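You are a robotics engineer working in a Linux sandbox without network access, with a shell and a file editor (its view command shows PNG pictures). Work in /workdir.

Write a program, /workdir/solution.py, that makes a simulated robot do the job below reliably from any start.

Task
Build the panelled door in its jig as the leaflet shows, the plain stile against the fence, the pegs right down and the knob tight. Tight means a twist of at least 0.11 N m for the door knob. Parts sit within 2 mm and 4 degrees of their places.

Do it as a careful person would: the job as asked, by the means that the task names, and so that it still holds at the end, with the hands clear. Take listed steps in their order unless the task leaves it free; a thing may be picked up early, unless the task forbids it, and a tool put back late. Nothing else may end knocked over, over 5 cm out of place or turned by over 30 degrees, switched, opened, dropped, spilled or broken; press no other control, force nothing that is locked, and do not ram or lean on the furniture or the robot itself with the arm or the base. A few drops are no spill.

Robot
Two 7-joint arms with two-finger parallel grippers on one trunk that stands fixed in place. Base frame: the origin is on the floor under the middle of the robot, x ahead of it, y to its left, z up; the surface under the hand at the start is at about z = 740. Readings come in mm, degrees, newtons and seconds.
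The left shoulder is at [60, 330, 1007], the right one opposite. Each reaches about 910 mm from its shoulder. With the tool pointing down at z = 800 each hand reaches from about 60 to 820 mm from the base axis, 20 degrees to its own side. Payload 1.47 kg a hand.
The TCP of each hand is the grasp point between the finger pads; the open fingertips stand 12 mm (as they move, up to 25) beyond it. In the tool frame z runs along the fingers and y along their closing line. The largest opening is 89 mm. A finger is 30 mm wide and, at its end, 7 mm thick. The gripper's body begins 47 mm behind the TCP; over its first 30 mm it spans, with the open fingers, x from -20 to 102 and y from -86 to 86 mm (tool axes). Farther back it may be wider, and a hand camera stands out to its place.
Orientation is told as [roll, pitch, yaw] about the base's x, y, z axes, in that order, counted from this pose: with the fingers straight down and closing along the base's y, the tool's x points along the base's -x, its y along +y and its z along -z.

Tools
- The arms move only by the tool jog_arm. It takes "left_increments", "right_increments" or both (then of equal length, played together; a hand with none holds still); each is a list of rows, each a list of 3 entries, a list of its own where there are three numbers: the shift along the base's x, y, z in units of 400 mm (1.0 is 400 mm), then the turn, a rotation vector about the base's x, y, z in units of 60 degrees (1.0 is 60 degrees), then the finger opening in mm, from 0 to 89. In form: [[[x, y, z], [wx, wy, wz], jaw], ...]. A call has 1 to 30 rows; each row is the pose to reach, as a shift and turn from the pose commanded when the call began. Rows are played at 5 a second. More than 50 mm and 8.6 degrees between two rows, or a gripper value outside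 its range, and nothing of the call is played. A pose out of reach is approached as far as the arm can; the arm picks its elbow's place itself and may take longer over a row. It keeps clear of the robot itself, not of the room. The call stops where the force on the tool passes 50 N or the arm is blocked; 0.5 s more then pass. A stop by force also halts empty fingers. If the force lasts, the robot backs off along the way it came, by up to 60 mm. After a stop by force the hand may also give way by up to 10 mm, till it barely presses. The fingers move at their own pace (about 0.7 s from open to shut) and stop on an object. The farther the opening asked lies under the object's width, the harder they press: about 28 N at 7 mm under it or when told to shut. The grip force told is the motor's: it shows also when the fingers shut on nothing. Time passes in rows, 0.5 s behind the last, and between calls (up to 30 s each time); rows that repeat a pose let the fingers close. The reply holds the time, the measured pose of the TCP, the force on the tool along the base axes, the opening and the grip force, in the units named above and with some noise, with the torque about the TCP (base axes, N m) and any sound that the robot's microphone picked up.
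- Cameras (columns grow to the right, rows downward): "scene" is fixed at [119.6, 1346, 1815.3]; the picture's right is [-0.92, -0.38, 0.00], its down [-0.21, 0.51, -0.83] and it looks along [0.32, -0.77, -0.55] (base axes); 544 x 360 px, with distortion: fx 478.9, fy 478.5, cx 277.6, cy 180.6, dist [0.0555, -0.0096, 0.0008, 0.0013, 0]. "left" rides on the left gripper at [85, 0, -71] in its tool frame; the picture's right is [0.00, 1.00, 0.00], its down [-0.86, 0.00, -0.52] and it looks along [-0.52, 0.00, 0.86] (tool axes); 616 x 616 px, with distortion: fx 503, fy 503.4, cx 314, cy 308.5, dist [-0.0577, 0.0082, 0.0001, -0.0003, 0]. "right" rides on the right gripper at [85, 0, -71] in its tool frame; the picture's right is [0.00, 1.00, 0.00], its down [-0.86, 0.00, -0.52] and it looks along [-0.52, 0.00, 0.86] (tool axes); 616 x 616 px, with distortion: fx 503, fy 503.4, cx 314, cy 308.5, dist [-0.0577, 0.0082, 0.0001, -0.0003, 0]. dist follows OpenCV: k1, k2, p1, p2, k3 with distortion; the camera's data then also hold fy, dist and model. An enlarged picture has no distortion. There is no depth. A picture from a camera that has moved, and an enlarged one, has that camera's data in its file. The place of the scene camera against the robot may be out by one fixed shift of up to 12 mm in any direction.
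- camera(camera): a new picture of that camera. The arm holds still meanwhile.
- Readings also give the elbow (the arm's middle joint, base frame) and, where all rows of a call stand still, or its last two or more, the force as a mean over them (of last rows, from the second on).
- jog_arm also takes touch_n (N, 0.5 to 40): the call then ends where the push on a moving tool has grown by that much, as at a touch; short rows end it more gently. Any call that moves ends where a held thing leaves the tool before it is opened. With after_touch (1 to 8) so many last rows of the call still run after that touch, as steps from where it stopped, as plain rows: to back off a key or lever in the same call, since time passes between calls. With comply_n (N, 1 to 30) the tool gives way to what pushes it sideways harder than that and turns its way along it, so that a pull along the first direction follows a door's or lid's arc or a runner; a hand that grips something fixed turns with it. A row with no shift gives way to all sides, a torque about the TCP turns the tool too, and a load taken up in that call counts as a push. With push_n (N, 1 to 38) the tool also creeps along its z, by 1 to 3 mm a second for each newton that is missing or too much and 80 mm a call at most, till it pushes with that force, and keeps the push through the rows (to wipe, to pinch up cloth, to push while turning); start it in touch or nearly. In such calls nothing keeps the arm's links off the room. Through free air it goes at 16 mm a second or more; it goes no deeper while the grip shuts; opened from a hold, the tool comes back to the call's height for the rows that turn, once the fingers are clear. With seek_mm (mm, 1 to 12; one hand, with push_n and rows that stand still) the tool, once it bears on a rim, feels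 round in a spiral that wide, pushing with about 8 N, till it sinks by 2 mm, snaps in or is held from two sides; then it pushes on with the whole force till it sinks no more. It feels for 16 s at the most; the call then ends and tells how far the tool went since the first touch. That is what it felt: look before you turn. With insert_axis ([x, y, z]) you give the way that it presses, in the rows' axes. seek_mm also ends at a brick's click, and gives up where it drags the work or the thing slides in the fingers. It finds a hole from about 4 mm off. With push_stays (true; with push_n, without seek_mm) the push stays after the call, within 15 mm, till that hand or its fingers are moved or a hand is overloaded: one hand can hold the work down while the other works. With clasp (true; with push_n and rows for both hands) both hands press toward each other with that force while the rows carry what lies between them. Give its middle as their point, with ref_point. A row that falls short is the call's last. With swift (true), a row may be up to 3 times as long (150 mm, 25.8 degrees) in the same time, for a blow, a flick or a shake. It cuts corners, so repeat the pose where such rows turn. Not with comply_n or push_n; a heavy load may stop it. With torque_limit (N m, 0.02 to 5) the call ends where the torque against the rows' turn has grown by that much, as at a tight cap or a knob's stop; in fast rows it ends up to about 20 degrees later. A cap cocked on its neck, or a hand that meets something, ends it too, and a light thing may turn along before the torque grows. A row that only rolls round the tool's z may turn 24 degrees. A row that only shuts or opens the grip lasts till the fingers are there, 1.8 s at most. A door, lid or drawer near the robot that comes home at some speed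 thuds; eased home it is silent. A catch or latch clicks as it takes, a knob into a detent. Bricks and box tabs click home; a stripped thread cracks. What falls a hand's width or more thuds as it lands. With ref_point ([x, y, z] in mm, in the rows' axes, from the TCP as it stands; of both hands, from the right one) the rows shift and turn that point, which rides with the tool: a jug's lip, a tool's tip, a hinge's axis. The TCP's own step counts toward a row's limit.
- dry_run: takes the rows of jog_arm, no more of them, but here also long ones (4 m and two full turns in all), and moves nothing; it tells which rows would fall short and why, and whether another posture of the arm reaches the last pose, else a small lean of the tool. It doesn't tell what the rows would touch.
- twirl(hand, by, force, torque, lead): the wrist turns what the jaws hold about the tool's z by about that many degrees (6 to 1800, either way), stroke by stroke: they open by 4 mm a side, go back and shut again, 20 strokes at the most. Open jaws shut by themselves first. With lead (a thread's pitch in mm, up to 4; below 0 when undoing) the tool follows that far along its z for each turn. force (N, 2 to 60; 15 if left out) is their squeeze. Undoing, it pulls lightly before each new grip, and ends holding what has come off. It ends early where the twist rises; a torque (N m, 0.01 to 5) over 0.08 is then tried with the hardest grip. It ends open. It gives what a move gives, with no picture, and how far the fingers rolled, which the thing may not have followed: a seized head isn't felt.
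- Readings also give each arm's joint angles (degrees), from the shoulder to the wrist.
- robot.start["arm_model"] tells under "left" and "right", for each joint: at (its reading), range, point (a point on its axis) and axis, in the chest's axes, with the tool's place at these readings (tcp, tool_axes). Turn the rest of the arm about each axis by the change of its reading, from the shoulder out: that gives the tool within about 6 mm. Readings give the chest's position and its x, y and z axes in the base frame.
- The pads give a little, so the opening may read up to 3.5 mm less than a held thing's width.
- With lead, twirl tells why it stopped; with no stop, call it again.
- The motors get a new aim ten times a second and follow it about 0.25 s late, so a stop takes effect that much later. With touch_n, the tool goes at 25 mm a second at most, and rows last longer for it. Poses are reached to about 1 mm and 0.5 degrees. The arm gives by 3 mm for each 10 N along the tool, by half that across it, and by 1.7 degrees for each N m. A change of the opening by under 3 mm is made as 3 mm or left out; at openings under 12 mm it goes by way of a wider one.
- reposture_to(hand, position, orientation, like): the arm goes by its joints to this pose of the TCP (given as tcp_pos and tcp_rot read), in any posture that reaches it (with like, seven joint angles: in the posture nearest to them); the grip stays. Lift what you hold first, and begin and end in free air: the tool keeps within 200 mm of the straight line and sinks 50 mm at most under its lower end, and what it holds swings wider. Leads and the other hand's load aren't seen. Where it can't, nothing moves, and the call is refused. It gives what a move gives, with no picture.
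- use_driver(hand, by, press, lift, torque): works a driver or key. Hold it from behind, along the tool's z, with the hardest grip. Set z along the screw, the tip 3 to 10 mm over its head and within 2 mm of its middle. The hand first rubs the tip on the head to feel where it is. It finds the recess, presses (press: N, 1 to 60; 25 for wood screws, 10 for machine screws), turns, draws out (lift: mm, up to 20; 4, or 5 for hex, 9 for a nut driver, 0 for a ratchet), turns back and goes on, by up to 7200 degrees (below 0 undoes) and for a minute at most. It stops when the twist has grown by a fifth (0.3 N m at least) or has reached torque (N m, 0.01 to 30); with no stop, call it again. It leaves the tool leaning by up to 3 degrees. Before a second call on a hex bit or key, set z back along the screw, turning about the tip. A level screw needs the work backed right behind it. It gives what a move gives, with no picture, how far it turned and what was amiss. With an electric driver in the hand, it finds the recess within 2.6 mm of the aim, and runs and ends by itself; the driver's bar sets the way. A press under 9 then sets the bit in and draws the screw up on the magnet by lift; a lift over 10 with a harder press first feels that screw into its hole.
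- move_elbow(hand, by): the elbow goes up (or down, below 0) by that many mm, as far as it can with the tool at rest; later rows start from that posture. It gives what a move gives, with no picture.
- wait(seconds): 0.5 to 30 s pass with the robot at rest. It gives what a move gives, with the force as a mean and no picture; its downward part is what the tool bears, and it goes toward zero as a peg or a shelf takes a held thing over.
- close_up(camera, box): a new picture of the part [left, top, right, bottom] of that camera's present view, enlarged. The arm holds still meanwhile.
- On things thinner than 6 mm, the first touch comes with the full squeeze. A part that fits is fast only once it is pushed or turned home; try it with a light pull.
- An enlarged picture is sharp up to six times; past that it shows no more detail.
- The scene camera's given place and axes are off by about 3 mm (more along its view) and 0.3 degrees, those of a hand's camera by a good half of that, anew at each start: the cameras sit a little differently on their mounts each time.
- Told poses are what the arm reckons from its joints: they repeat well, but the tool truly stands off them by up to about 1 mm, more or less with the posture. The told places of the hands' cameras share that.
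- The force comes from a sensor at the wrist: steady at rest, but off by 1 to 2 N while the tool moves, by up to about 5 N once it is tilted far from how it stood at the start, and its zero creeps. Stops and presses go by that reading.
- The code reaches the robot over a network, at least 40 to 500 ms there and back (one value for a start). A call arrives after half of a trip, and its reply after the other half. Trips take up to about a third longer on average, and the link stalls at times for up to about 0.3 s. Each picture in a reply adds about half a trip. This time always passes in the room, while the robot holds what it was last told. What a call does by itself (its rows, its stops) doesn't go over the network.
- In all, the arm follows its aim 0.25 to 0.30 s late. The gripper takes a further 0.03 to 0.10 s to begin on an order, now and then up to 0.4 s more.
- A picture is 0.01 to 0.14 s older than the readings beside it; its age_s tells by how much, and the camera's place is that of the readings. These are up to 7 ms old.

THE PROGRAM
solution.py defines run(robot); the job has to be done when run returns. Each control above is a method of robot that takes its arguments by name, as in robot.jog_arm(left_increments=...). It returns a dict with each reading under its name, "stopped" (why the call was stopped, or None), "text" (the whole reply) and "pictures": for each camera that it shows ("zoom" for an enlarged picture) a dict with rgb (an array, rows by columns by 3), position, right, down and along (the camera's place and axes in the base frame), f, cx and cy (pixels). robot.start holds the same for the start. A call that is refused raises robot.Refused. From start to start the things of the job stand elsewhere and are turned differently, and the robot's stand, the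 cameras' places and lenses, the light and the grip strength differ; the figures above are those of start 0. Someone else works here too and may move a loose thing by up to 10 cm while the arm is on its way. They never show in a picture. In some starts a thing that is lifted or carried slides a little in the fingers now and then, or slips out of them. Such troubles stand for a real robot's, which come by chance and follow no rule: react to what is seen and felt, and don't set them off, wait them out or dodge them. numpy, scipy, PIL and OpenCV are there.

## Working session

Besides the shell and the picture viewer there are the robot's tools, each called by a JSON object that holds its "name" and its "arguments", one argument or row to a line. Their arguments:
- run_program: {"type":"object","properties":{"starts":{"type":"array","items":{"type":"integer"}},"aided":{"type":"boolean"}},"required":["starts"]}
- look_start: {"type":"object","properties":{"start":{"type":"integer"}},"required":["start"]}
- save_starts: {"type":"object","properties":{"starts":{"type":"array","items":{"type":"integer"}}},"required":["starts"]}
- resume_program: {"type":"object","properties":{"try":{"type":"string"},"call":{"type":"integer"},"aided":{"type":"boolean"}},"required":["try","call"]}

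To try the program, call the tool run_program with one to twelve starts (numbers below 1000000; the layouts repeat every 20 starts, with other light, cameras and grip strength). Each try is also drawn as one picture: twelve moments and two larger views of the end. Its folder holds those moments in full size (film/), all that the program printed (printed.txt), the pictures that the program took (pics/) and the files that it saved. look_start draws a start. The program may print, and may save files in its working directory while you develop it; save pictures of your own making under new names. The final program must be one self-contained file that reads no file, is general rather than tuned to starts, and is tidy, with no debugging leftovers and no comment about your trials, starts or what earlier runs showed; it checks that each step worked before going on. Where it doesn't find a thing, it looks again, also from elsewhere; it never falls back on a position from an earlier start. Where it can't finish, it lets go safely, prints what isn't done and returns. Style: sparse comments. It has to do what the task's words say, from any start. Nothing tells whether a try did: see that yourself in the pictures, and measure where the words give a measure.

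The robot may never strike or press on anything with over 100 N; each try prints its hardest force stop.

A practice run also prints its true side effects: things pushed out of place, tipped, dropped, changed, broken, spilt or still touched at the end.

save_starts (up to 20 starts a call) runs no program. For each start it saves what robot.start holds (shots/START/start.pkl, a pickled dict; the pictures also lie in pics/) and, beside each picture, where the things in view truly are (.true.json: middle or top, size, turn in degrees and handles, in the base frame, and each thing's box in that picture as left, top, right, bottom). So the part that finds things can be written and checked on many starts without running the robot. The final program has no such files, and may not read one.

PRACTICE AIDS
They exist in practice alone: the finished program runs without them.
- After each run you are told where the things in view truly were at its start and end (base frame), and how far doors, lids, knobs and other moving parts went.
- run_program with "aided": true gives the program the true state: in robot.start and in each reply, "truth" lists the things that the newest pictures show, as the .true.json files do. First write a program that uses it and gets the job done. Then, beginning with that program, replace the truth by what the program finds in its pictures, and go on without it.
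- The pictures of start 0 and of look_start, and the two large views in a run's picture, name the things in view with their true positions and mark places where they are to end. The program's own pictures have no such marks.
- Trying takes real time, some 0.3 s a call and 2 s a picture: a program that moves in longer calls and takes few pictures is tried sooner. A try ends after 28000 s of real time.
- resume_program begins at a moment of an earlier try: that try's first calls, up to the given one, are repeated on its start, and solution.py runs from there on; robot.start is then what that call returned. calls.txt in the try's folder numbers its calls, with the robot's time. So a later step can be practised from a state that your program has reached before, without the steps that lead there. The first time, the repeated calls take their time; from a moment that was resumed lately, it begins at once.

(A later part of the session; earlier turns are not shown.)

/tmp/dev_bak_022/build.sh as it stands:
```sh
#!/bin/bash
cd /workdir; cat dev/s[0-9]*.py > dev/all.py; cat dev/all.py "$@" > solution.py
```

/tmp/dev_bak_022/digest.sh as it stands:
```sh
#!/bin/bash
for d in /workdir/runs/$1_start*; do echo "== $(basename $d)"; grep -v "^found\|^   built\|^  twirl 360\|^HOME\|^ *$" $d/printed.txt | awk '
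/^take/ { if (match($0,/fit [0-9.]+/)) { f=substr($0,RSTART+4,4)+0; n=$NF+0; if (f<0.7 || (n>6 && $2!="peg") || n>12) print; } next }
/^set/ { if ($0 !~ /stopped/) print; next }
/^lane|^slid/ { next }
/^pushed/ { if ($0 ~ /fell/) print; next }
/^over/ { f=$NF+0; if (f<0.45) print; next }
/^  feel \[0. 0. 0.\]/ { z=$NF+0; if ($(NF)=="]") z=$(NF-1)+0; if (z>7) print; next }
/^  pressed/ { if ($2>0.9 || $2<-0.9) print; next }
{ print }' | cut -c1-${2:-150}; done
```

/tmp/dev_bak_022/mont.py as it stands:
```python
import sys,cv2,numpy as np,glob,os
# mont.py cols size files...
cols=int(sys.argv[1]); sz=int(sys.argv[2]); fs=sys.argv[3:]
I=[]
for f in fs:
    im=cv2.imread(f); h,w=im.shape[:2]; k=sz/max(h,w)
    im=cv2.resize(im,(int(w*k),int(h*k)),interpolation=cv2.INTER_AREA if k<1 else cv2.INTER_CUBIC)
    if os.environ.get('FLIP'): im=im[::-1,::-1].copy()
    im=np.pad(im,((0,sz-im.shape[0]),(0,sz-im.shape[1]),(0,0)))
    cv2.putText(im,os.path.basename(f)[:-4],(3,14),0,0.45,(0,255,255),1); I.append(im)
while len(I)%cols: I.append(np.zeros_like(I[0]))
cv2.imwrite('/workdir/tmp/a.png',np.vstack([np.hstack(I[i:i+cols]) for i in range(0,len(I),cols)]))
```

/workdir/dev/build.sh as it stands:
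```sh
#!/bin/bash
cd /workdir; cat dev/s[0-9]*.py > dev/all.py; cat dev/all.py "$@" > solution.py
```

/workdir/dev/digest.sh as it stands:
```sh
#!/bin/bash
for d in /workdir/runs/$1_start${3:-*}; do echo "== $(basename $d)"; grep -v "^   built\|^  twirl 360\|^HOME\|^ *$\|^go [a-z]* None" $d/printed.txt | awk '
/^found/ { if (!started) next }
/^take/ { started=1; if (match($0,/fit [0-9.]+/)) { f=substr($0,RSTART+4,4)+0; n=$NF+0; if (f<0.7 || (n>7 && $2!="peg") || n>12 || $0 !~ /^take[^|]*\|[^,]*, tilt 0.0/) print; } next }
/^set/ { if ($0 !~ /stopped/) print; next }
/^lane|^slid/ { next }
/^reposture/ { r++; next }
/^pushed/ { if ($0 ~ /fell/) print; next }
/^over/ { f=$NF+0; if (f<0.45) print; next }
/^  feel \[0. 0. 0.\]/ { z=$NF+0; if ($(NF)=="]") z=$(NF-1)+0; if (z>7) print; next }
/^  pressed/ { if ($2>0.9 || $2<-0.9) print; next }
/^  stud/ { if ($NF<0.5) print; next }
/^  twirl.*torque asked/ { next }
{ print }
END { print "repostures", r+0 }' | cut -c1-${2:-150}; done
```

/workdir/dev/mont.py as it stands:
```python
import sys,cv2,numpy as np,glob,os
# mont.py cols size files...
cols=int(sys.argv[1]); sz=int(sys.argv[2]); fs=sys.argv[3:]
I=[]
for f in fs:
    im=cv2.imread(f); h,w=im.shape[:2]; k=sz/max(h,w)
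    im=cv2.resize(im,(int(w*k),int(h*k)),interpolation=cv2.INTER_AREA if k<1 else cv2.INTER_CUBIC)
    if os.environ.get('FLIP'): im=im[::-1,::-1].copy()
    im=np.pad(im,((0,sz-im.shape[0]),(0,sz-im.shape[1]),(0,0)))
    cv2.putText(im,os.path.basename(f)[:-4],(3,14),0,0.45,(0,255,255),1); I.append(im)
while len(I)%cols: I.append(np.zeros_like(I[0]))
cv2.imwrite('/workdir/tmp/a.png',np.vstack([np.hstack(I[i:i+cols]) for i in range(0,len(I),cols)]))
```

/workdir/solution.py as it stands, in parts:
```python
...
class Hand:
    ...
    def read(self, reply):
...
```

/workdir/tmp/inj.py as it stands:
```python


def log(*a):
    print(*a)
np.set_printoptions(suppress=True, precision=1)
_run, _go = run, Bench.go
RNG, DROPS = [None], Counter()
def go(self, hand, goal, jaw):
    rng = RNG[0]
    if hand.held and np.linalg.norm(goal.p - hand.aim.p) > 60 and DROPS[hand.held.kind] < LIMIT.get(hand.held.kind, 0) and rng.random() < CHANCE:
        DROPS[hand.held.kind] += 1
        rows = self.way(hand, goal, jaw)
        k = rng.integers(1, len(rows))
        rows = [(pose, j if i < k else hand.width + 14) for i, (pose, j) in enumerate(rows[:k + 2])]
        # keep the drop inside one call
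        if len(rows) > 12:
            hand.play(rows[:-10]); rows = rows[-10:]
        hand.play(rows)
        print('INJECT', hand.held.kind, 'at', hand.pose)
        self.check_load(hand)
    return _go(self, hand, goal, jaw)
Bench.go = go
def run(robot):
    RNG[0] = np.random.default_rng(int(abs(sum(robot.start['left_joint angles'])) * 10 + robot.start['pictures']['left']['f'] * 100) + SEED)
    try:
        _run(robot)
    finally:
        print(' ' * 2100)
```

{"name": "run_program", "arguments": {
  "starts": [14,16,17,18,19]
}}

```text
start 14: the program ran to its end; ended at 955 s after 338 calls; force stops 0; side effects: none; picture: runs/024_start14/film.png
truly, at the start (base frame, mm): plain stile middle [551.0, 320.0, 749.0], turned 0.0 degrees; knob stile middle [535.0, -118.0, 755.0], turned 4.0 degrees; muntin middle [556.0, -405.0, 749.0], turned -39.0 degrees; door rail middle [562.0, 396.0, 749.0], turned 98.0 degrees; door panel middle [587.0, 540.0, 748.0], turned 143.0 degrees; door rail middle [535.0, -185.0, 749.0], turned -90.0 degrees; door panel middle [540.0, -266.0, 748.0], turned 0.0 degrees; walnut peg middle [380.0, 470.0, 764.0], turned -90.0 degrees; walnut peg middle [380.0, 430.0, 764.0], turned -90.0 degrees; walnut peg middle [380.0, 390.0, 764.0], turned -90.0 degrees; door knob middle [340.0, -276.0, 754.0], turned 7.0 degrees
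truly, at the end (base frame, mm): plain stile middle [585.0, 99.0, 761.0], turned -90.0 degrees; knob stile middle [426.0, 99.0, 767.0], turned 90.0 degrees; muntin middle [505.0, 99.0, 761.0], turned 90.0 degrees; door rail middle [505.0, 209.0, 761.0], turned 90.0 degrees; door panel middle [543.0, 99.0, 760.0], turned 90.0 degrees; door rail middle [505.0, -11.0, 761.0], turned -90.0 degrees; door panel middle [466.0, 99.0, 760.0], turned 90.0 degrees; walnut peg middle [430.0, -10.0, 772.0], turned 101.0 degrees; walnut peg middle [580.0, -10.0, 772.0], turned -147.0 degrees; walnut peg middle [580.0, 208.0, 772.0], turned -123.0 degrees; walnut peg middle [430.0, 208.0, 772.0], turned -124.0 degrees; door knob middle [424.0, 99.0, 784.0], turned 36.0 degrees
0.4  1.7 -0. ] 0.74
   built rail [ 0.3 -1.   0. ] 1.00
   built rail [-0.5 -1.2  0. ] 0.97
   built knob stile [ 0.2 -0.8  0.1] 1.00
square [ 0.2 -0.8  0.1 -1.1]
The door is built.
go left None (400.0, 480.0, 1040.0 | yaw 150.0, tilt 0.0) [-129.8, 44.2, 126.8, 123.5, -34.2, 87.0, -21.5]
go right None (400.0, -480.0, 1040.0 | yaw -150.0, tilt 0.0) [-128.7, 44.7, 126.2, 123.3, -34.8, 87.8, -21.2]

start 16: the program ran to its end; ended at 916 s after 307 calls; force stops 0; side effects: none; picture: runs/024_start16/film.png
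truly, at the start (base frame, mm): plain stile middle [478.0, 206.0, 749.0], turned 2.0 degrees; knob stile middle [544.0, -197.0, 755.0], turned 0.0 degrees; muntin middle [579.0, -489.0, 749.0], turned 138.0 degrees; door rail middle [522.0, 288.0, 749.0], turned 98.0 degrees; door panel middle [530.0, 396.0, 748.0], turned -13.0 degrees; door rail middle [544.0, -263.0, 749.0], turned -86.0 degrees; door panel middle [531.0, -362.0, 748.0], turned 4.0 degrees; walnut peg middle [380.0, 290.0, 764.0], turned -90.0 degrees; door knob middle [334.0, -219.0, 754.0], turned -114.0 degrees; leaflet middle [774.0, 135.0, 873.0], turned -84.0 degrees
truly, at the end (base frame, mm): plain stile middle [585.0, -1.0, 761.0], turned -90.0 degrees; knob stile middle [425.0, 0.0, 767.0], turned 90.0 degrees; muntin middle [506.0, -1.0, 761.0], turned -90.0 degrees; door rail middle [505.0, 109.0, 761.0], turned 90.0 degrees; door panel middle [545.0, 0.0, 760.0], turned -90.0 degrees; door rail middle [505.0, -111.0, 761.0], turned -90.0 degrees; door panel middle [466.0, -1.0, 760.0], turned 90.0 degrees; walnut peg middle [430.0, -109.0, 772.0], turned -147.0 degrees; walnut peg middle [580.0, 108.0, 772.0], turned -120.0 degrees; walnut peg middle [430.0, 109.0, 772.0], turned -124.0 degrees; walnut peg middle [580.0, -110.0, 772.0], turned -121.0 degrees; door knob middle [423.0, 0.0, 784.0], turned -82.0 degrees
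tile [ 0.1 -0.6 -0.1] 1.00
square [ 0.1 -0.6 -0.1 -0.8]
The door is built.
go left None (400.0, 480.0, 1040.0 | yaw 150.0, tilt 0.0) [0.8, -22.7, -20.7, 125.7, -7.9, 75.6, -46.2]
reposture left [0.8, -22.7, -20.7, 125.7, -7.9, 75.6, -46.2] [-128.2, 45.4, 126.1, 123.1, -35.3, 88.2, -20.7]
go right None (400.0, -480.0, 1040.0 | yaw -150.0, tilt 0.0) [-128.0, 45.9, 126.0, 123.3, -35.4, 88.2, -20.8]

start 17: the program ran to its end; ended at 868 s after 308 calls; force stops 0; side effects: none; picture: runs/024_start17/film.png
truly, at the start (base frame, mm): plain stile middle [643.0, 214.0, 749.0], turned -180.0 degrees; knob stile middle [690.0, -213.0, 755.0], turned 2.0 degrees; muntin middle [692.0, -497.0, 749.0], turned -154.0 degrees; door rail middle [476.0, 447.0, 749.0], turned -169.0 degrees; door panel middle [793.0, 340.0, 748.0], turned 169.0 degrees; door rail middle [592.0, -283.0, 749.0], turned -82.0 degrees; door panel middle [703.0, -369.0, 748.0], turned 4.0 degrees; walnut peg middle [702.0, 486.0, 760.0], turned 153.0 degrees; walnut peg middle [530.0, 370.0, 764.0], turned -90.0 degrees; walnut peg middle [530.0, 330.0, 764.0], turned -90.0 degrees; walnut peg middle [530.0, 290.0, 764.0], turned -90.0 degrees; door knob middle [544.0, -358.0, 754.0], turned -8.0 degrees
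truly, at the end (base frame, mm): knob stile middle [575.0, -1.0, 767.0], turned 90.0 degrees; muntin middle [656.0, 0.0, 761.0], turned -90.0 degrees; door rail middle [655.0, 110.0, 761.0], turned 90.0 degrees; door panel middle [617.0, -1.0, 760.0], turned 90.0 degrees; door rail middle [655.0, -110.0, 761.0], turned -90.0 degrees; door panel middle [694.0, -1.0, 760.0], turned 90.0 degrees; walnut peg middle [580.0, 109.0, 772.0], turned -123.0 degrees; walnut peg middle [580.0, -110.0, 772.0], turned -123.0 degrees; door knob middle [573.0, -1.0, 784.0], turned 23.0 degrees
ile [ 0.4 -0.3 -0.1] 1.00
square [ 0.4 -0.3 -0.1  0.2]
The door is built.
go left None (400.0, 480.0, 1040.0 | yaw 150.0, tilt 0.0) [-120.6, 52.7, 124.3, 121.9, -40.9, 93.8, -15.5]
go right None (400.0, -480.0, 1040.0 | yaw -150.0, tilt 0.0) [3.9, -23.0, -23.3, 125.5, -8.9, 76.0, -45.5]
reposture right [3.9, -23.0, -23.3, 125.5, -8.9, 76.0, -45.5] [-128.8, 45.0, 126.4, 123.3, -34.8, 87.8, -21.0]

start 18: the program ran to its end; ended at 826 s after 303 calls; force stops 0; side effects: none; picture: runs/024_start18/film.png
truly, at the start (base frame, mm): plain stile middle [638.0, 206.0, 749.0], turned -8.0 degrees; knob stile middle [593.0, -197.0, 755.0], turned 4.0 degrees; muntin middle [686.0, -489.0, 749.0], turned -142.0 degrees; door rail middle [650.0, 319.0, 749.0], turned 93.0 degrees; door panel middle [642.0, 404.0, 748.0], turned -6.0 degrees; door rail middle [611.0, -269.0, 749.0], turned -86.0 degrees; door panel middle [657.0, -354.0, 748.0], turned 0.0 degrees; walnut peg middle [453.0, 455.0, 760.0], turned 136.0 degrees; walnut peg middle [480.0, 370.0, 764.0], turned -90.0 degrees; walnut peg middle [480.0, 330.0, 764.0], turned -90.0 degrees; walnut peg middle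 [480.0, 290.0, 764.0], turned -90.0 degrees; door knob middle [461.0, -331.0, 754.0], turned 151.0 degrees; leaflet middle [895.0, 48.0, 873.0], turned -92.0 degrees
truly, at the end (base frame, mm): plain stile middle [685.0, 0.0, 761.0], turned -90.0 degrees; knob stile middle [525.0, 0.0, 767.0], turned 90.0 degrees; muntin middle [605.0, 1.0, 761.0], turned -90.0 degrees; door rail middle [605.0, 111.0, 761.0], turned 90.0 degrees; door panel middle [644.0, 0.0, 760.0], turned -90.0 degrees; door panel middle [566.0, 1.0, 760.0], turned 90.0 degrees; walnut peg middle [680.0, 109.0, 772.0], turned -123.0 degrees; walnut peg middle [530.0, 109.0, 772.0], turned -124.0 degrees
e [ 0.4  0.5 -0.1] 1.00
square [ 0.4  0.5 -0.1  0.8]
The door is built.
go left None (400.0, 480.0, 1040.0 | yaw 150.0, tilt 0.0) [-130.7, 43.5, 126.9, 123.5, -33.3, 86.6, -22.5]
go right None (400.0, -480.0, 1040.0 | yaw -150.0, tilt 0.0) [9.8, -24.2, -27.7, 125.5, -11.5, 76.4, -43.1]
reposture right [9.8, -24.2, -27.7, 125.5, -11.5, 76.4, -43.1] [-128.9, 44.9, 126.4, 123.3, -34.7, 87.7, -21.4]

start 19: the program ran to its end; ended at 821 s after 312 calls; force stops 0; side effects: none; picture: runs/024_start19/film.png
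truly, at the start (base frame, mm): plain stile middle [604.0, 254.0, 749.0], turned -8.0 degrees; knob stile middle [595.0, -156.0, 755.0], turned -2.0 degrees; muntin middle [560.0, -467.0, 749.0], turned 5.0 degrees; door rail middle [620.0, 335.0, 749.0], turned 90.0 degrees; door panel middle [671.0, 456.0, 748.0], turned 160.0 degrees; door rail middle [589.0, -231.0, 749.0], turned 83.0 degrees; door panel middle [573.0, -328.0, 748.0], turned -4.0 degrees; walnut peg middle [449.0, 519.0, 760.0], turned -62.0 degrees; walnut peg middle [485.0, 456.0, 745.0], turned 38.0 degrees; walnut peg middle [367.0, 264.0, 760.0], turned 23.0 degrees; door knob middle [412.0, -160.0, 754.0], turned -160.0 degrees; leaflet middle [867.0, -43.0, 873.0], turned -87.0 degrees
truly, at the end (base frame, mm): plain stile middle [635.0, 49.0, 761.0], turned -90.0 degrees; knob stile middle [475.0, 50.0, 767.0], turned 90.0 degrees; muntin middle [555.0, 49.0, 761.0], turned 90.0 degrees; door rail middle [555.0, 160.0, 761.0], turned 90.0 degrees; door panel middle [594.0, 50.0, 760.0], turned 90.0 degrees; door rail middle [555.0, -60.0, 761.0], turned -90.0 degrees; door panel middle [516.0, 49.0, 760.0], turned 90.0 degrees; walnut peg middle [480.0, -59.0, 772.0], turned -124.0 degrees; walnut peg middle [480.0, 159.0, 772.0], turned 33.0 degrees; walnut peg middle [630.0, 158.0, 772.0], turned -123.0 degrees; walnut peg middle [630.0, -60.0, 772.0], turned -10.0 degrees; door knob middle [473.0, 50.0, 784.0], turned -128.0 degrees
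le [ 0.5  0.3 -0. ] 1.00
square [ 0.5  0.3 -0.  -0.1]
The door is built.
go left None (400.0, 480.0, 1040.0 | yaw 150.0, tilt 0.0) [-7.6, -21.6, -13.9, 125.7, -4.7, 75.3, -49.2]
reposture left [-7.6, -21.6, -13.9, 125.7, -4.7, 75.3, -49.2] [-128.8, 44.9, 126.3, 123.1, -34.6, 87.8, -21.4]
go right None (400.0, -480.0, 1040.0 | yaw -150.0, tilt 0.0) [-116.8, 57.2, 124.4, 121.6, -44.5, 97.1, -11.6]
```

```bash
cd /workdir; dev/digest.sh 024 160
```

```text
== 024_start14
take rail (473.0, 209.8, 752.0 | yaw -0.2, tilt 0.0) left fit 0.01 [-7.   0.9 -0. ] (0.0, 0.0, 26.5 | yaw 180.0, tilt 0.0) 52 0.1
Trying again: the rail is not where it was.
found rail (465.8, 131.1, 752.0 | yaw -0.1, tilt 0.0) 0.94
  knob 0.6
square [-1.6 -1.5  0.6 -1.2]
  nudge [ 0.1 -0.3 -0. ] 0.88
square [ 0.5 -0.9  0.  -1.1]
  nudge [-0.   0.2 -0. ] 0.88
square [ 0.2 -0.8  0.1 -1.1]
The door is built.
repostures 6
== 024_start16
take knob stile (544.5, -197.2, 740.0 | yaw 0.5, tilt 0.0) right fit 0.01 [-4.9  2.1  0. ] (0.0, 0.0, 26.9 | yaw 180.0, tilt 0.0) 48 1.1
Trying again: the knob stile is not where it was.
found knob stile (507.9, -238.8, 740.0 | yaw -12.5, tilt 0.0) 1.00
  knob 0.5
square [-0.6 -0.   0.3 -0.5]
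square [ 0.1 -0.6 -0.1 -0.8]
The door is built.
repostures 6
== 024_start17
pass on peg (531.2, 289.7, 744.0 | yaw -0.0, tilt 0.0)
  feel [0. 0. 0.] [ 0.4  0.3 14.7]
  knob 0.3
square [-0.7 -0.6  0.5 -0.1]
square [ 0.4 -0.3 -0.1  0.2]
The door is built.
repostures 6
== 024_start18
  feel [0. 0. 0.] [ 0.3 -0.3 15.2]
  twist [-0.2  0.5 15.5]
  feel [0. 0. 0.] [ 0.3 -0.4 10.9]
  twist [-0.6  1.  11.1]
  feel [1.  0.5 0. ] [ 0.4  0.4 11.7]
  twist [ 0.5  0.8 11.6]
  feel [0.  1.1 0. ] [ 0.1  1.3 11.4]
  twist [ 0.   1.1 11.5]
  feel [-1.   0.5  0. ] [-0.8  0.6  6.2]
  knob 0.3
square [-1.   0.8  0.7  0.7]
  nudge [ 0.2 -0.3 -0. ] 0.86
square [ 0.4  0.5 -0.1  0.8]
The door is built.
repostures 8
== 024_start19
pass on peg (498.1, 440.3, 745.0 | yaw 127.8, tilt 90.0)
take peg (498.1, 440.3, 745.0 | yaw 127.8, tilt 90.0) left fit 1.00 [-1.2  0.3  0. ] (-26.2, 0.0, 9.8 | yaw -0.0, tilt 125.0) 22 4.0
  knob 0.2
square [-1.1 -0.6  0.7 -0.7]
  nudge [-1.2 -1.1 -0. ] 0.95
square [ 0.5  0.3 -0.  -0.1]
The door is built.
repostures 4
```

View /workdir/runs/024_start18/film.png

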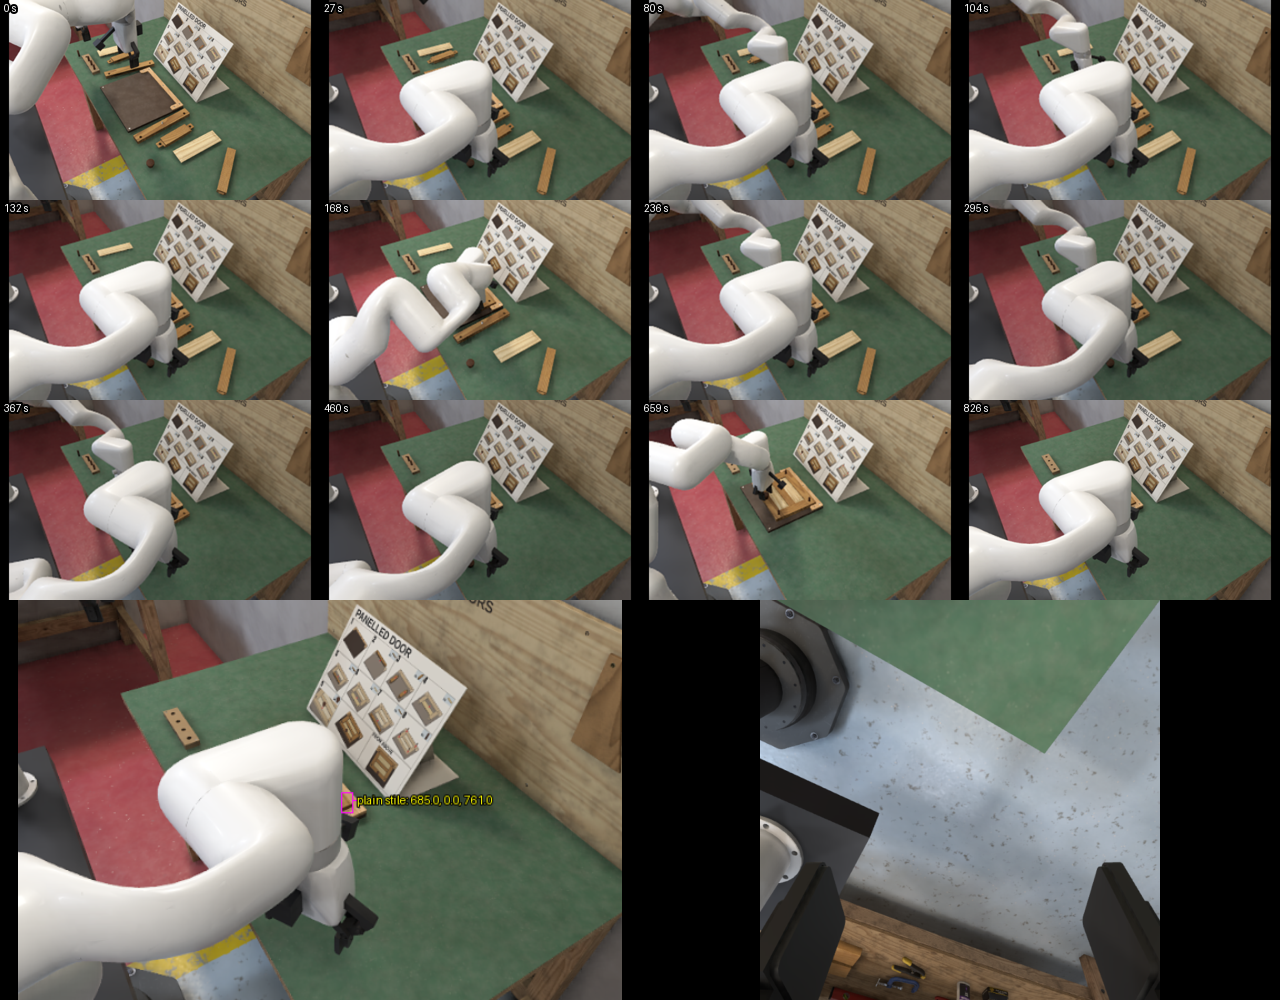

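```bash
cd /workdir; cat > tmp/cfg.py <<'EOF'

LIMIT = {'peg': 4, 'knob': 2, 'rail': 1, 'muntin': 1, 'panel': 1, 'plain stile': 1, 'knob stile': 1}
CHANCE, SEED = 0.6, 1
EOF
dev/build.sh tmp/cfg.py tmp/inj.py; python -c "import ast;ast.parse(open('solution.py').read())"
```

```text
(no output)
```

{"name": "run_program", "arguments": {
  "starts": [0,1,2,3]
}}

```text
start 0: the program ran to its end; ended at 1010 s after 407 calls; force stops 0; side effects: none; picture: runs/025_start0/film.png
truly, at the start (base frame, mm): plain stile middle [640.0, 216.0, 749.0], turned -7.0 degrees; knob stile middle [631.0, -198.0, 755.0], turned 2.0 degrees; muntin middle [703.0, -523.0, 749.0], turned -157.0 degrees; door rail middle [685.0, 285.0, 749.0], turned 90.0 degrees; door panel middle [749.0, 373.0, 748.0], turned 8.0 degrees; door rail middle [710.0, -272.0, 749.0], turned -81.0 degrees; door panel middle [813.0, -363.0, 748.0], turned -179.0 degrees; walnut peg middle [620.0, 382.0, 760.0], turned 33.0 degrees; walnut peg middle [530.0, 370.0, 764.0], turned -90.0 degrees; walnut peg middle [530.0, 330.0, 764.0], turned -90.0 degrees; walnut peg middle [530.0, 290.0, 764.0], turned -90.0 degrees; door knob middle [493.0, -260.0, 754.0], turned 19.0 degrees
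truly, at the end (base frame, mm): plain stile middle [735.0, 0.0, 761.0], turned -90.0 degrees; knob stile middle [575.0, 0.0, 767.0], turned 90.0 degrees; muntin middle [655.0, 0.0, 761.0], turned -90.0 degrees; door rail middle [655.0, 110.0, 761.0], turned 90.0 degrees; door panel middle [693.0, -1.0, 760.0], turned -90.0 degrees; door rail middle [655.0, -110.0, 761.0], turned -90.0 degrees; door panel middle [616.0, 0.0, 760.0], turned -90.0 degrees; walnut peg middle [730.0, 109.0, 772.0], turned 11.0 degrees; walnut peg middle [580.0, 109.0, 772.0], turned -124.0 degrees
e [-0.   0.2  0. ] 0.98
square [-0.   0.2  0.   0.1]
The door is built.
go left None (400.0, 480.0, 1040.0 | yaw 150.0, tilt 0.0) [-135.1, 39.8, 128.7, 123.9, -30.1, 84.4, -26.1]
go right None (400.0, -480.0, 1040.0 | yaw -150.0, tilt 0.0) [7.7, -23.7, -26.2, 125.5, -10.4, 76.2, -44.2]
reposture right [7.7, -23.7, -26.2, 125.5, -10.4, 76.2, -44.2] [-128.1, 45.4, 125.9, 123.0, -35.0, 88.2, -20.9]

start 1: the program ran to its end; ended at 401 s after 196 calls; force stops 0; side effects: none; picture: runs/025_start1/film.png
truly, at the start (base frame, mm): plain stile middle [441.0, 111.0, 749.0], turned -179.0 degrees; knob stile middle [508.0, -320.0, 755.0], turned -8.0 degrees; muntin middle [513.0, -574.0, 749.0], turned -6.0 degrees; door rail middle [568.0, 183.0, 749.0], turned -99.0 degrees; door panel middle [565.0, 282.0, 748.0], turned 1.0 degrees; door rail middle [333.0, -197.0, 749.0], turned 180.0 degrees; door panel middle [442.0, -454.0, 748.0], turned -10.0 degrees; walnut peg middle [372.0, 383.0, 760.0], turned -36.0 degrees; walnut peg middle [380.0, 270.0, 764.0], turned -90.0 degrees; walnut peg middle [380.0, 230.0, 764.0], turned -90.0 degrees; walnut peg middle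 [380.0, 190.0, 764.0], turned -90.0 degrees; door knob middle [320.0, -369.0, 754.0], turned 135.0 degrees; leaflet middle [776.0, -180.0, 873.0], turned -95.0 degrees
truly, at the end (base frame, mm): plain stile middle [453.0, 106.0, 758.0], turned -175.0 degrees; knob stile middle [508.0, -320.0, 755.0], turned -8.0 degrees; muntin middle [513.0, -574.0, 749.0], turned -6.0 degrees; door rail middle [568.0, 183.0, 749.0], turned -99.0 degrees; door panel middle [565.0, 282.0, 748.0], turned 1.0 degrees; door rail middle [333.0, -197.0, 749.0], turned 180.0 degrees; door panel middle [442.0, -454.0, 748.0], turned -10.0 degrees; walnut peg middle [372.0, 383.0, 760.0], turned -36.0 degrees; walnut peg middle [380.0, 270.0, 764.0], turned -90.0 degrees; walnut peg middle [380.0, 230.0, 764.0], turned -90.0 degrees; walnut peg middle [380.0, 190.0, 764.0], turned -90.0 degrees; door knob middle [320.0, -369.0, 754.0], turned 135.0 degrees
: no plain stile is to be seen.
Not finished: no plain stile is to be seen. Not done: plain stile, rail, rail, panel, muntin, panel, knob stile, peg, peg, peg, peg, knob, squaring up.
go left None (400.0, 480.0, 1040.0 | yaw 150.0, tilt 0.0) [-94.2, 84.2, 131.9, 118.0, -61.4, 122.6, 4.7]
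go right None (400.0, -480.0, 1040.0 | yaw -150.0, tilt 0.0) [-115.0, 59.6, 124.5, 121.5, -46.0, 99.0, -10.2]

start 2: the program ran to its end; ended at 947 s after 421 calls; force stops 0; side effects: none; picture: runs/025_start2/film.png
truly, at the start (base frame, mm): plain stile middle [620.0, 257.0, 749.0], turned -179.0 degrees; knob stile middle [578.0, -153.0, 755.0], turned -6.0 degrees; muntin middle [659.0, -420.0, 749.0], turned 179.0 degrees; door rail middle [613.0, 352.0, 749.0], turned 81.0 degrees; door panel middle [687.0, 480.0, 748.0], turned 166.0 degrees; door rail middle [654.0, -234.0, 749.0], turned -92.0 degrees; door panel middle [640.0, -316.0, 748.0], turned 0.0 degrees; walnut peg middle [556.0, 537.0, 760.0], turned -125.0 degrees; walnut peg middle [480.0, 420.0, 764.0], turned -90.0 degrees; walnut peg middle [480.0, 380.0, 764.0], turned -90.0 degrees; walnut peg middle [480.0, 340.0, 764.0], turned -90.0 degrees; door knob middle [490.0, -267.0, 754.0], turned 59.0 degrees
truly, at the end (base frame, mm): plain stile middle [685.0, 49.0, 761.0], turned -90.0 degrees; knob stile middle [526.0, 49.0, 767.0], turned 90.0 degrees; muntin middle [605.0, 49.0, 761.0], turned -90.0 degrees; door rail middle [605.0, 159.0, 761.0], turned 90.0 degrees; door panel middle [644.0, 50.0, 760.0], turned 90.0 degrees; door rail middle [605.0, -61.0, 761.0], turned -90.0 degrees; door panel middle [566.0, 49.0, 760.0], turned 90.0 degrees; walnut peg middle [530.0, 158.0, 772.0], turned -101.0 degrees; walnut peg middle [680.0, 158.0, 772.0], turned -123.0 degrees; door knob middle [524.0, 49.0, 784.0], turned 102.0 degrees
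[ 0.4 -0.6 -0.1] 1.00
square [ 0.4 -0.6 -0.1 -0.4]
The door is built.
go left None (400.0, 480.0, 1040.0 | yaw 150.0, tilt 0.0) [-130.9, 43.3, 127.1, 123.6, -33.3, 86.5, -22.9]
go right None (400.0, -480.0, 1040.0 | yaw -150.0, tilt 0.0) [10.4, -24.3, -28.2, 125.6, -11.7, 76.4, -42.8]
reposture right [10.4, -24.3, -28.2, 125.6, -11.7, 76.4, -42.8] [-129.1, 44.7, 126.3, 123.3, -34.5, 87.4, -21.3]

start 3: the program ran to its end; ended at 1251 s after 522 calls; force stops 0; side effects: none; picture: runs/025_start3/film.png
truly, at the start (base frame, mm): plain stile middle [390.0, 200.0, 749.0], turned 179.0 degrees; knob stile middle [433.0, -242.0, 755.0], turned -3.0 degrees; muntin middle [473.0, -437.0, 749.0], turned 174.0 degrees; door rail middle [558.0, 302.0, 749.0], turned -103.0 degrees; door panel middle [505.0, 413.0, 748.0], turned 10.0 degrees; door rail middle [483.0, -540.0, 749.0], turned 104.0 degrees; door panel middle [485.0, -341.0, 748.0], turned 176.0 degrees; walnut peg middle [359.0, 381.0, 760.0], turned -47.0 degrees; walnut peg middle [330.0, 330.0, 764.0], turned -90.0 degrees; walnut peg middle [381.0, 277.0, 760.0], turned 4.0 degrees; door knob middle [339.0, -350.0, 754.0], turned 38.0 degrees; leaflet middle [734.0, -134.0, 873.0], turned -83.0 degrees
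truly, at the end (base frame, mm): plain stile middle [532.0, -1.0, 761.0], turned -90.0 degrees; knob stile middle [299.0, -3.0, 767.0], turned 96.0 degrees; muntin middle [445.0, -5.0, 761.0], turned -86.0 degrees; door rail middle [451.0, -115.0, 761.0], turned -87.0 degrees; door panel middle [491.0, -2.0, 760.0], turned -90.0 degrees; door rail middle [451.0, 110.0, 761.0], turned 89.0 degrees; door panel middle [340.0, -4.0, 760.0], turned -84.0 degrees; walnut peg middle [269.0, 364.0, 760.0], turned -128.0 degrees; walnut peg middle [359.0, 381.0, 760.0], turned -47.0 degrees; walnut peg middle [330.0, 330.0, 764.0], turned -90.0 degrees; walnut peg middle [381.0, 277.0, 760.0], turned 4.0 degrees; door knob middle [339.0, -350.0, 754.0], turned 38.0 degrees
-3.0, 150.2, 127.3, -30.1, 34.1, 66.2]
Trying again: the jig is not to be seen.
Not finished: the jig is not to be seen. Not done: knob stile, peg, peg, peg, peg, knob, squaring up.
go left None (400.0, 480.0, 1040.0 | yaw 150.0, tilt 0.0) [-124.5, 48.5, 125.0, 122.5, -37.8, 90.8, -18.4]
go right None (400.0, -480.0, 1040.0 | yaw -150.0, tilt 0.0) [-127.6, 45.6, 125.9, 123.0, -35.5, 88.5, -20.6]
```

```bash
cd /workdir; dev/digest.sh 025 150 | awk '{ if ($0==last) c++; else { if (c) print "  (x" c ")"; c=0; print }; last=$0 }' | head -220
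```

```text
== 025_start0
INJECT plain stile at (689.3, 31.1, 827.8 | yaw 89.8, tilt 0.3)
Trying again: the plain stile is no longer between the fingers.
found plain stile (683.9, 30.8, 752.0 | yaw -73.2, tilt 0.0) 0.87
INJECT rail at (631.8, 135.1, 828.1 | yaw -179.8, tilt 0.2)
Trying again: the rail is no longer between the fingers.
found rail (668.7, 234.0, 740.0 | yaw 0.4, tilt 0.0) 0.92
  caught -180.9 -177.8 [-1.4 -0.7  2.6] 0.01
INJECT muntin at (663.4, -445.2, 828.0 | yaw -145.9, tilt 0.1)
Trying again: the muntin is no longer between the fingers.
found muntin (690.1, -473.9, 740.0 | yaw 19.3, tilt 0.0) 0.95
INJECT knob stile at (572.1, -93.5, 827.9 | yaw -126.4, tilt 0.2)
Trying again: the knob stile is no longer between the fingers.
found knob stile (592.2, -115.5, 768.8 | yaw 41.0, tilt 12.2) 0.70
take knob stile (590.8, -115.1, 768.8 | yaw 40.8, tilt 12.2) right fit 0.98 [ 1.4 -0.7  0.5] (0.0, 0.0, 26.9 | yaw 180.0, tilt 0.0) 48 0.4
pass on peg (530.9, 289.4, 744.0 | yaw -0.0, tilt 0.0)
INJECT peg at (571.7, 198.7, 816.7 | yaw 60.5, tilt 0.2)
Trying again: the peg is no longer between the fingers.
found peg (579.0, 170.7, 745.0 | yaw 9.4, tilt 90.0) 0.90
pass on peg (580.2, 169.5, 745.0 | yaw 9.7, tilt 90.0)
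take peg (580.2, 169.5, 745.0 | yaw 9.7, tilt 90.0) left fit 1.00 [-0.3  1.4  0. ] (-20.6, 12.0, 20.0 | yaw -7.8, tilt 90.0) 52 2.5
pass on peg (550.8, 198.8, 745.0 | yaw -0.0, tilt 90.0)
take peg (550.8, 198.8, 745.0 | yaw -0.0, tilt 90.0) right fit 0.97 [-0.1 -1.2 -0. ] (-24.0, 0.0, 5.7 | yaw 180.0, tilt 145.0) 22 3.9
INJECT peg at (704.0, -125.6, 843.9 | yaw 179.9, tilt 11.8)
Trying again: the peg is no longer between the fingers.
found peg (606.5, -189.4, 745.0 | yaw 30.1, tilt 90.0) 0.90
pass on peg (606.4, -188.8, 745.0 | yaw 29.7, tilt 90.0)
take peg (606.4, -188.8, 745.0 | yaw 29.7, tilt 90.0) right fit 0.98 [ 1.  -0.1  0. ] (-24.0, -0.0, -6.3 | yaw -180.0, tilt 145.0) 22 6.8
  stud [ 0.   0.9 -0. ] 0.42
  knob 0.9
square [-1.5  0.5  0.7  0.1]
square [-0.   0.2  0.   0.1]
The door is built.
repostures 8
== 025_start1
INJECT plain stile at (474.8, 40.4, 828.3 | yaw -149.7, tilt 0.4)
Trying again: the plain stile is no longer between the fingers.
Trying again: no plain stile is to be seen.
  (x4)
Not finished: no plain stile is to be seen. Not done: plain stile, rail, rail, panel, muntin, panel, knob stile, peg, peg, peg, peg, knob, squaring up
repostures 1
== 025_start2
INJECT rail at (572.4, 159.1, 790.1 | yaw -179.8, tilt 0.4)
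Trying again: the rail is no longer between the fingers.
found rail (572.9, 158.4, 752.0 | yaw -5.5, tilt 0.0) 0.85
INJECT panel at (480.6, 48.4, 787.5 | yaw 89.9, tilt 0.2)
Trying again: the panel is no longer between the fingers.
found panel (483.0, 53.3, 752.0 | yaw 90.5, tilt 0.0) 1.00
INJECT muntin at (504.1, 21.8, 828.5 | yaw -95.5, tilt 0.3)
Trying again: the muntin is no longer between the fingers.
found muntin (511.5, -21.2, 752.0 | yaw 54.3, tilt 0.0) 0.90
take knob stile (577.3, -151.6, 740.0 | yaw -6.1, tilt 0.0) right fit 0.01 [-3.4 -0.5  0. ] (16.0, 0.0, 26.9 | yaw 180.0, tilt 0.0) 48 0.5
Trying again: the knob stile is not where it was.
found knob stile (529.6, -203.2, 740.0 | yaw -25.6, tilt 0.0) 1.00
INJECT knob stile at (517.3, -124.3, 828.1 | yaw -169.6, tilt 0.2)
Trying again: the knob stile is no longer between the fingers.
found knob stile (520.7, -137.7, 740.0 | yaw 6.1, tilt 0.0) 0.98
INJECT peg at (534.7, 349.7, 852.4 | yaw 81.9, tilt 0.3)
Trying again: the peg is no longer between the fingers.
found peg (545.8, 356.0, 745.0 | yaw 143.4, tilt 90.0) 0.89
INJECT peg at (532.8, 29.6, 852.5 | yaw 23.9, tilt 0.4)
Trying again: the peg is no longer between the fingers.
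found peg (536.5, 85.5, 770.0 | yaw -0.0, tilt 0.0) 1.00
take peg (536.7, 85.1, 770.0 | yaw -0.0, tilt 0.1) right fit 1.00 [-0.2  0.   0. ] (0.0, 0.0, 50.0 | yaw -150.0, tilt 0.0) 22 5.0
INJECT peg at (531.5, -30.4, 852.9 | yaw -150.0, tilt 0.1)
Trying again: the peg is no longer between the fingers.
found peg (531.3, -11.0, 770.0 | yaw 0.0, tilt 0.0) 1.00
take peg (532.0, -11.8, 770.0 | yaw 0.0, tilt 0.1) left fit 1.00 [0.4 0.8 0. ] (0.0, 0.0, 50.0 | yaw 60.0, tilt 0.0) 22 5.0
pass on peg (546.7, 356.2, 745.0 | yaw 143.7, tilt 90.0)
take peg (546.7, 356.2, 745.0 | yaw 143.7, tilt 90.0) left fit 0.98 [-1.  -0.2  0. ] (-26.2, -0.0, 3.8 | yaw 0.0, tilt 125.0) 22 4.8
INJECT peg at (560.3, 370.5, 852.4 | yaw 60.0, tilt 0.1)
Trying again: the peg is no longer between the fingers.
found peg (560.1, 368.6, 740.0 | yaw 0.0, tilt 0.0) 1.00
INJECT knob at (507.9, -94.5, 841.5 | yaw 166.4, tilt 0.1)
Trying again: the knob is no longer between the fingers.
found knob (503.5, -140.4, 740.0 | yaw 0.0, tilt 0.0) 0.99
  knob 0.2
square [-1.1 -1.4  0.5 -0.7]
  nudge [ 0.2  0.5 -0. ] 0.93
square [ 0.4 -0.6 -0.1 -0.4]
The door is built.
repostures 9
== 025_start3
INJECT plain stile at (420.8, 138.0, 828.1 | yaw -153.3, tilt 0.2)
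Trying again: the plain stile is no longer between the fingers.
found plain stile (396.9, 200.3, 740.0 | yaw -179.0, tilt 0.0) 0.93
INJECT rail at (557.5, 301.8, 812.6 | yaw 167.2, tilt 0.0)
Trying again: the rail is no longer between the fingers.
found rail (557.0, 301.0, 740.0 | yaw 166.5, tilt 0.0) 0.84
INJECT panel at (354.0, 54.7, 826.2 | yaw 103.1, tilt 0.4)
Trying again: the panel is no longer between the fingers.
found panel (349.6, 119.1, 758.2 | yaw 90.0, tilt 16.3) 0.99
take panel (349.3, 120.1, 758.2 | yaw 89.8, tilt 16.3) left fit 0.99 [-0.  -0.7 -0.6] (0.0, 0.0, 26.3 | yaw -0.0, tilt 0.0) 70 1.0
INJECT muntin at (408.1, -218.3, 827.6 | yaw -138.2, tilt 0.1)
Trying again: the muntin is no longer between the fingers.
found muntin (427.7, -279.5, 740.0 | yaw 27.4, tilt 0.0) 0.91
set muntin None [-0.2  0.2 -4. ] [ 0.3  0.4 -0.5]
  caught -189.4 -186.3 [-1.1 -0.1  2.5] -0.06
  caught -175.4 -175.3 [-8.9 -0.5  8. ] 0.58
  drawn -175.0 [-9.2  1.2  8.6] 0.59
  caught -176.1 -175.8 [-8.  -0.6  8. ] 0.36
  drawn -175.0 [-8.1  0.5  9. ] 0.54
  caught -176.5 -175.4 [-6.8  1.   8.7] 0.38
  drawn -174.8 [-6.7  1.9  8.4] 0.35
  caught -175.3 -175.3 [-6.7  0.6  7.6] 0.37
  drawn -175.1 [-8.7  3.7 11.8] 0.4
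  caught -176.1 -175.8 [-8.   1.  10.3] 0.23
  drawn -175.6 [-9.1  2.8 11.5] 0.31
  caught -175.3 -174.9 [-8.2  1.9 11.6] 0.31
  drawn -174.7 [-8.3  3.4 12.5] 0.33
  caught -175.7 -175.5 [-9.6  2.8 12.7] 0.36
  drawn -175.1 [-9.9  4.4 13.3] 0.4
  caught -160.6 -158.4 [-3.8  0.3  9.2] 0.01
  caught -152.9 -151.2 [-3.3  1.8  9.9] 0.04
Trying again: the muntin does not slide in.
Trying again: the muntin has moved.
INJECT knob stile at (368.9, -73.2, 828.1 | yaw -118.5, tilt 0.1)
Trying again: the knob stile is no longer between the fingers.
found knob stile (379.5, -116.0, 767.2 | yaw 48.9, tilt 12.1) 0.73
take knob stile (379.6, -115.9, 767.2 | yaw 48.9, tilt 12.1) right fit 0.97 [-0.1  0.2 -0.5] (0.0, 0.0, 26.9 | yaw 180.0, tilt 0.0) 48 0.3
take knob stile (340.8, 0.8, 752.0 | yaw 90.1, tilt 0.1) right fit 1.00 [ 0.1 -0.5  0. ] (0.0, 0.0, 26.9 | yaw 180.0, tilt 0.0) 48 0.2
take knob stile (354.5, -2.3, 752.0 | yaw 89.7, tilt 0.1) left fit 1.00 [-0.1 -0.9 -0. ] (0.0, 0.0, 38.4 | yaw -0.0, tilt 0.0) 48 4.0
take knob stile (354.6, -3.2, 752.0 | yaw 89.9, tilt 0.2) left fit 1.00 [0.7 0.4 0. ] (0.0, 0.0, 38.4 | yaw -0.0, tilt 0.0) 48 4.0
take knob stile (354.5, -1.0, 752.0 | yaw 90.0, tilt 0.4) left fit 1.00 [0.4 1.2 0. ] (0.0, 0.0, 38.4 | yaw -0.0, tilt 0.0) 48 4.0
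take knob stile (354.3, -2.8, 752.2 | yaw 89.9, tilt 1.8) left fit 1.00 [-0.2 -0.4 -0.5] (0.0, 0.0, 30.9 | yaw -0.0, tilt 0.0) 42 3.4
take knob stile (340.4, 0.5, 751.9 | yaw 89.7, tilt 2.1) left fit 1.00 [-0.2  0.1  0. ] (0.0, 0.0, 26.9 | yaw -0.0, tilt 0.0) 48 0.1
take knob stile (340.5, 0.5, 751.7 | yaw 89.8, tilt 2.7) left fit 1.00 [ 0.1 -0.8  0.5] (0.0, 0.0, 26.9 | yaw -0.0, tilt 0.0) 48 0.1
take knob stile (340.9, 2.1, 751.1 | yaw 90.0, tilt 3.9) left fit 0.99 [-0.2 -0.4  0.9] (0.0, 0.0, 26.9 | yaw -0.0, tilt 0.0) 48 0.1
take knob stile (341.2, 1.6, 751.5 | yaw 89.7, tilt 6.2) left fit 1.00 [-1.  -1.9  0.8] (0.0, 0.0, 26.9 | yaw -0.0, tilt 0.0) 48 0.2
take knob stile (341.8, 3.4, 751.9 | yaw 89.7, tilt 10.5) right fit 0.99 [0.1 2.  2.1] (0.0, 0.0, 26.9 | yaw 180.0, tilt 0.0) 48 0.2
take knob stile (346.7, -0.5, 751.7 | yaw 89.4, tilt 17.3) left fit 0.00 [0. 0. 0.] (0.0, 0.0, 26.9 | yaw -0.0, tilt 0.0) 48 0.6
Trying again: the knob stile is not where it was.
found knob stile (342.5, -0.6, 751.2 | yaw 89.7, tilt 0.0) 0.98
gone knob stile (356.2, -1.0, 751.5 | yaw 89.7, tilt 24.3) 0.00
found knob stile (342.4, -0.6, 751.4 | yaw 89.7, tilt 0.0) 0.56
Trying again: there is no way to push the knob stile.
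pass on knob stile (428.6, -0.4, 750.8 | yaw 90.0, tilt 48.8)
drag knob stile (428.6, -0.4, 750.8 | yaw 90.0, tilt 48.8) [-80.   0.   0.] stopped in [-74.9  -2.5   5.6] [ 3.8  0.7 12.7]
SHORT left [-0.2  0.1 -6.9] [0. 0. 0.] [-86.2, -13.9, 135.5, 134.6, 16.3, 36.5, -53.1] 
Trying again: the knob stile has been drawn aside.
found knob stile (299.2, -1.8, 751.1 | yaw 95.5, tilt 0.0) 0.88
pass on knob stile (427.9, -2.2, 750.2 | yaw 101.0, tilt 64.3)
SHORT left [-0.3  0.2 -9.8] [-0.2 -0.4  0.2] [-106.9, -22.2, 152.1, 126.3, 17.8, 35.0, -46.7] 
drag knob stile (427.9, -2.2, 750.2 | yaw 101.0, tilt 64.3) [-29.5  -5.7   0. ] stopped in [-29.8  -5.4  -5.7] [0.  0.3 0.3]
Trying again: the knob stile has been drawn aside.
found knob stile (299.2, -2.8, 752.0 | yaw 95.5, tilt 0.3) 0.88
Trying again: the jig is not to be seen.
  (x1)
Not finished: the jig is not to be seen. Not done: knob stile, peg, peg, peg, peg, knob, squaring up.
repostures 9
```

```bash
cd /workdir; ls runs/025_start1/pics | grep png | head -30 | tr '\n' ' '; head -30 runs/025_start1/printed.txt | cut -c1-110 | grep -n "INJ\|Trying"; cat dev/data.py
```

```text
000_left.png 000_right.png 000_scene.png 007_left.png 012_left.png 015_right.png 019_right.png 022_right.png 032_right.png 035_right.png 039_left.png 042_left.png 046_right.png 048_right.png 051_left.png 055_left.png 059_right.png 061_right.png 064_left.png 068_left.png 072_right.png 074_right.png 078_right.png 083_left.png 085_left.png 089_right.png 091_right.png 094_left.png 097_left.png 101_right.png 24:INJECT plain stile at (474.8, 40.4, 828.3 | yaw -149.7, tilt 0.4)
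25:Trying again: the plain stile is no longer between the fingers.
import sys,glob,pickle,json; sys.path.insert(0,'/workdir/dev')
from all import *
np.set_printoptions(suppress=True,precision=2,linewidth=200)
def surveys():
    for f in sorted(glob.glob('/workdir/runs/00[89]_start*/survey.pkl')):
        yield int(f.split('start')[1].split('/')[0]),pickle.load(open(f,'rb'))
def truth_things(truths):
    seen={}
    for tr in truths:
        for t in tr or []: seen[(t['name'],tuple(t['centre']))]=t
    out=[]
    for t in seen.values():
        n=t['name'].replace('door ','').replace('walnut ','')
        if n=='leaflet': continue
        yaw=t['yaw']+(-90 if n=='rail' else 0); c=t['centre']
        th=Thing(n,flat(c[0],c[1],t['foot_top_z'][0],yaw))
        if n=='peg' and t['tilt']>45: R=turn(yaw,90); th.pose=Pose(vec(*c)-R@vec(0,0,20),R)
        out.append(th)
    return out
def draw(view,things,k=1,others=()):
    im=cv2.resize(view.image.astype(np.uint8),None,fx=k,fy=k,interpolation=cv2.INTER_CUBIC)[:,:,::-1].copy()
    for t in things:
        _,px,_=outline(view,t,[o for o in others if o is not t],True)
        for u,v in (px+0.5)*k-0.5: cv2.circle(im,(int(round(u*8)),int(round(v*8))),8,(255,0,255),-1,cv2.LINE_AA,3)
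        u,v=view.project(t.middle)*k
        if len(px): cv2.putText(im,'%s %.2f'%(t.kind,t.fit),(int(u)-30,int(v)),0,0.4,(255,255,0),1)
    return im
def mkview(x,m=None): return View(x['pic'],Pose(x['p'],x['R']),x['gap'],m)
def picview(p,gap=88.8,m=None):
    ax=np.column_stack([p['right'],p['down'],p['along']]); c=Pose(p['position'],Rotation.from_matrix(ax).as_matrix())
    return View(p,c*CAMERA.inv(),gap,m)
def calviews(sv):
    out={}
    for h in ('left','right'):
        X=[x for x in sv if x['side']==h]; V=[mkview(x) for x in X]; find_mount(V)
        for x,v in zip(X,V): out[h,x['tag']]=v
    return out
from PIL import Image
def runpic(path,gap=88.8,m=None):
    p=json.load(open(path.replace('.png','.json'))); p['rgb']=np.array(Image.open(path).convert('RGB'))
    return picview(p,gap,m)
def runmount(run,side):
    fs=sorted(glob.glob('/workdir/runs/%s/pics/*_%s.png'%(run,side)))[:3]
    return find_mount([runpic(f) for f in fs])
def fitdraw(view,t,others=(),k=4,r=60):
    """crop with model points (green=found) and measured edge"""
    c=view.project(t.middle); u0,v0=int(c[0])-r,int(c[1])-r
    M=np.float32([[k,0,-u0*k+(k-1)/2],[0,k,-v0*k+(k-1)/2]])
    im=cv2.warpAffine(view.image.astype(np.uint8),M,(2*r*k,2*r*k),flags=cv2.INTER_CUBIC)[:,:,::-1].copy()
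    pts,px,n=outline(view,t,[o for o in others if o is not t],True); sc=view.scale(t.middle)
    inner=np.median(view.sample(px-0.7*(sc+2)*n),0)
    off,con=view.find_edges(px,n,max(sc,1.5),inner)
    for p,nn,o,cc in zip(px,n,off,con):
        q=(p-(u0,v0))*k+(k-1)/2; e=q+nn*o*k
        cv2.circle(im,tuple(int(x) for x in q),1,(255,0,255),-1)
        cv2.circle(im,tuple(int(x) for x in e),2,(0,255,0) if cc>0.0225 else (0,0,255),-1)
    cv2.putText(im,'%.2f'%t.fit,(5,15),0,0.5,(255,255,0),1)
    return im
def door_things(jig,n=7):
    out=[jig]
    for s in FRAME[:n]:
        t=Thing(s.kind,jig.pose*flat(s.x,s.y,0,s.yaw)); t.built=True; out.append(t)
    return out
```

```bash
cd /workdir; P=runs/025_start1/pics; python dev/mont.py 3 430 $P/032_right.png $P/035_right.png $P/042_left.png $P/055_left.png $P/068_left.png $P/085_left.png
```

```text
(no output)
```

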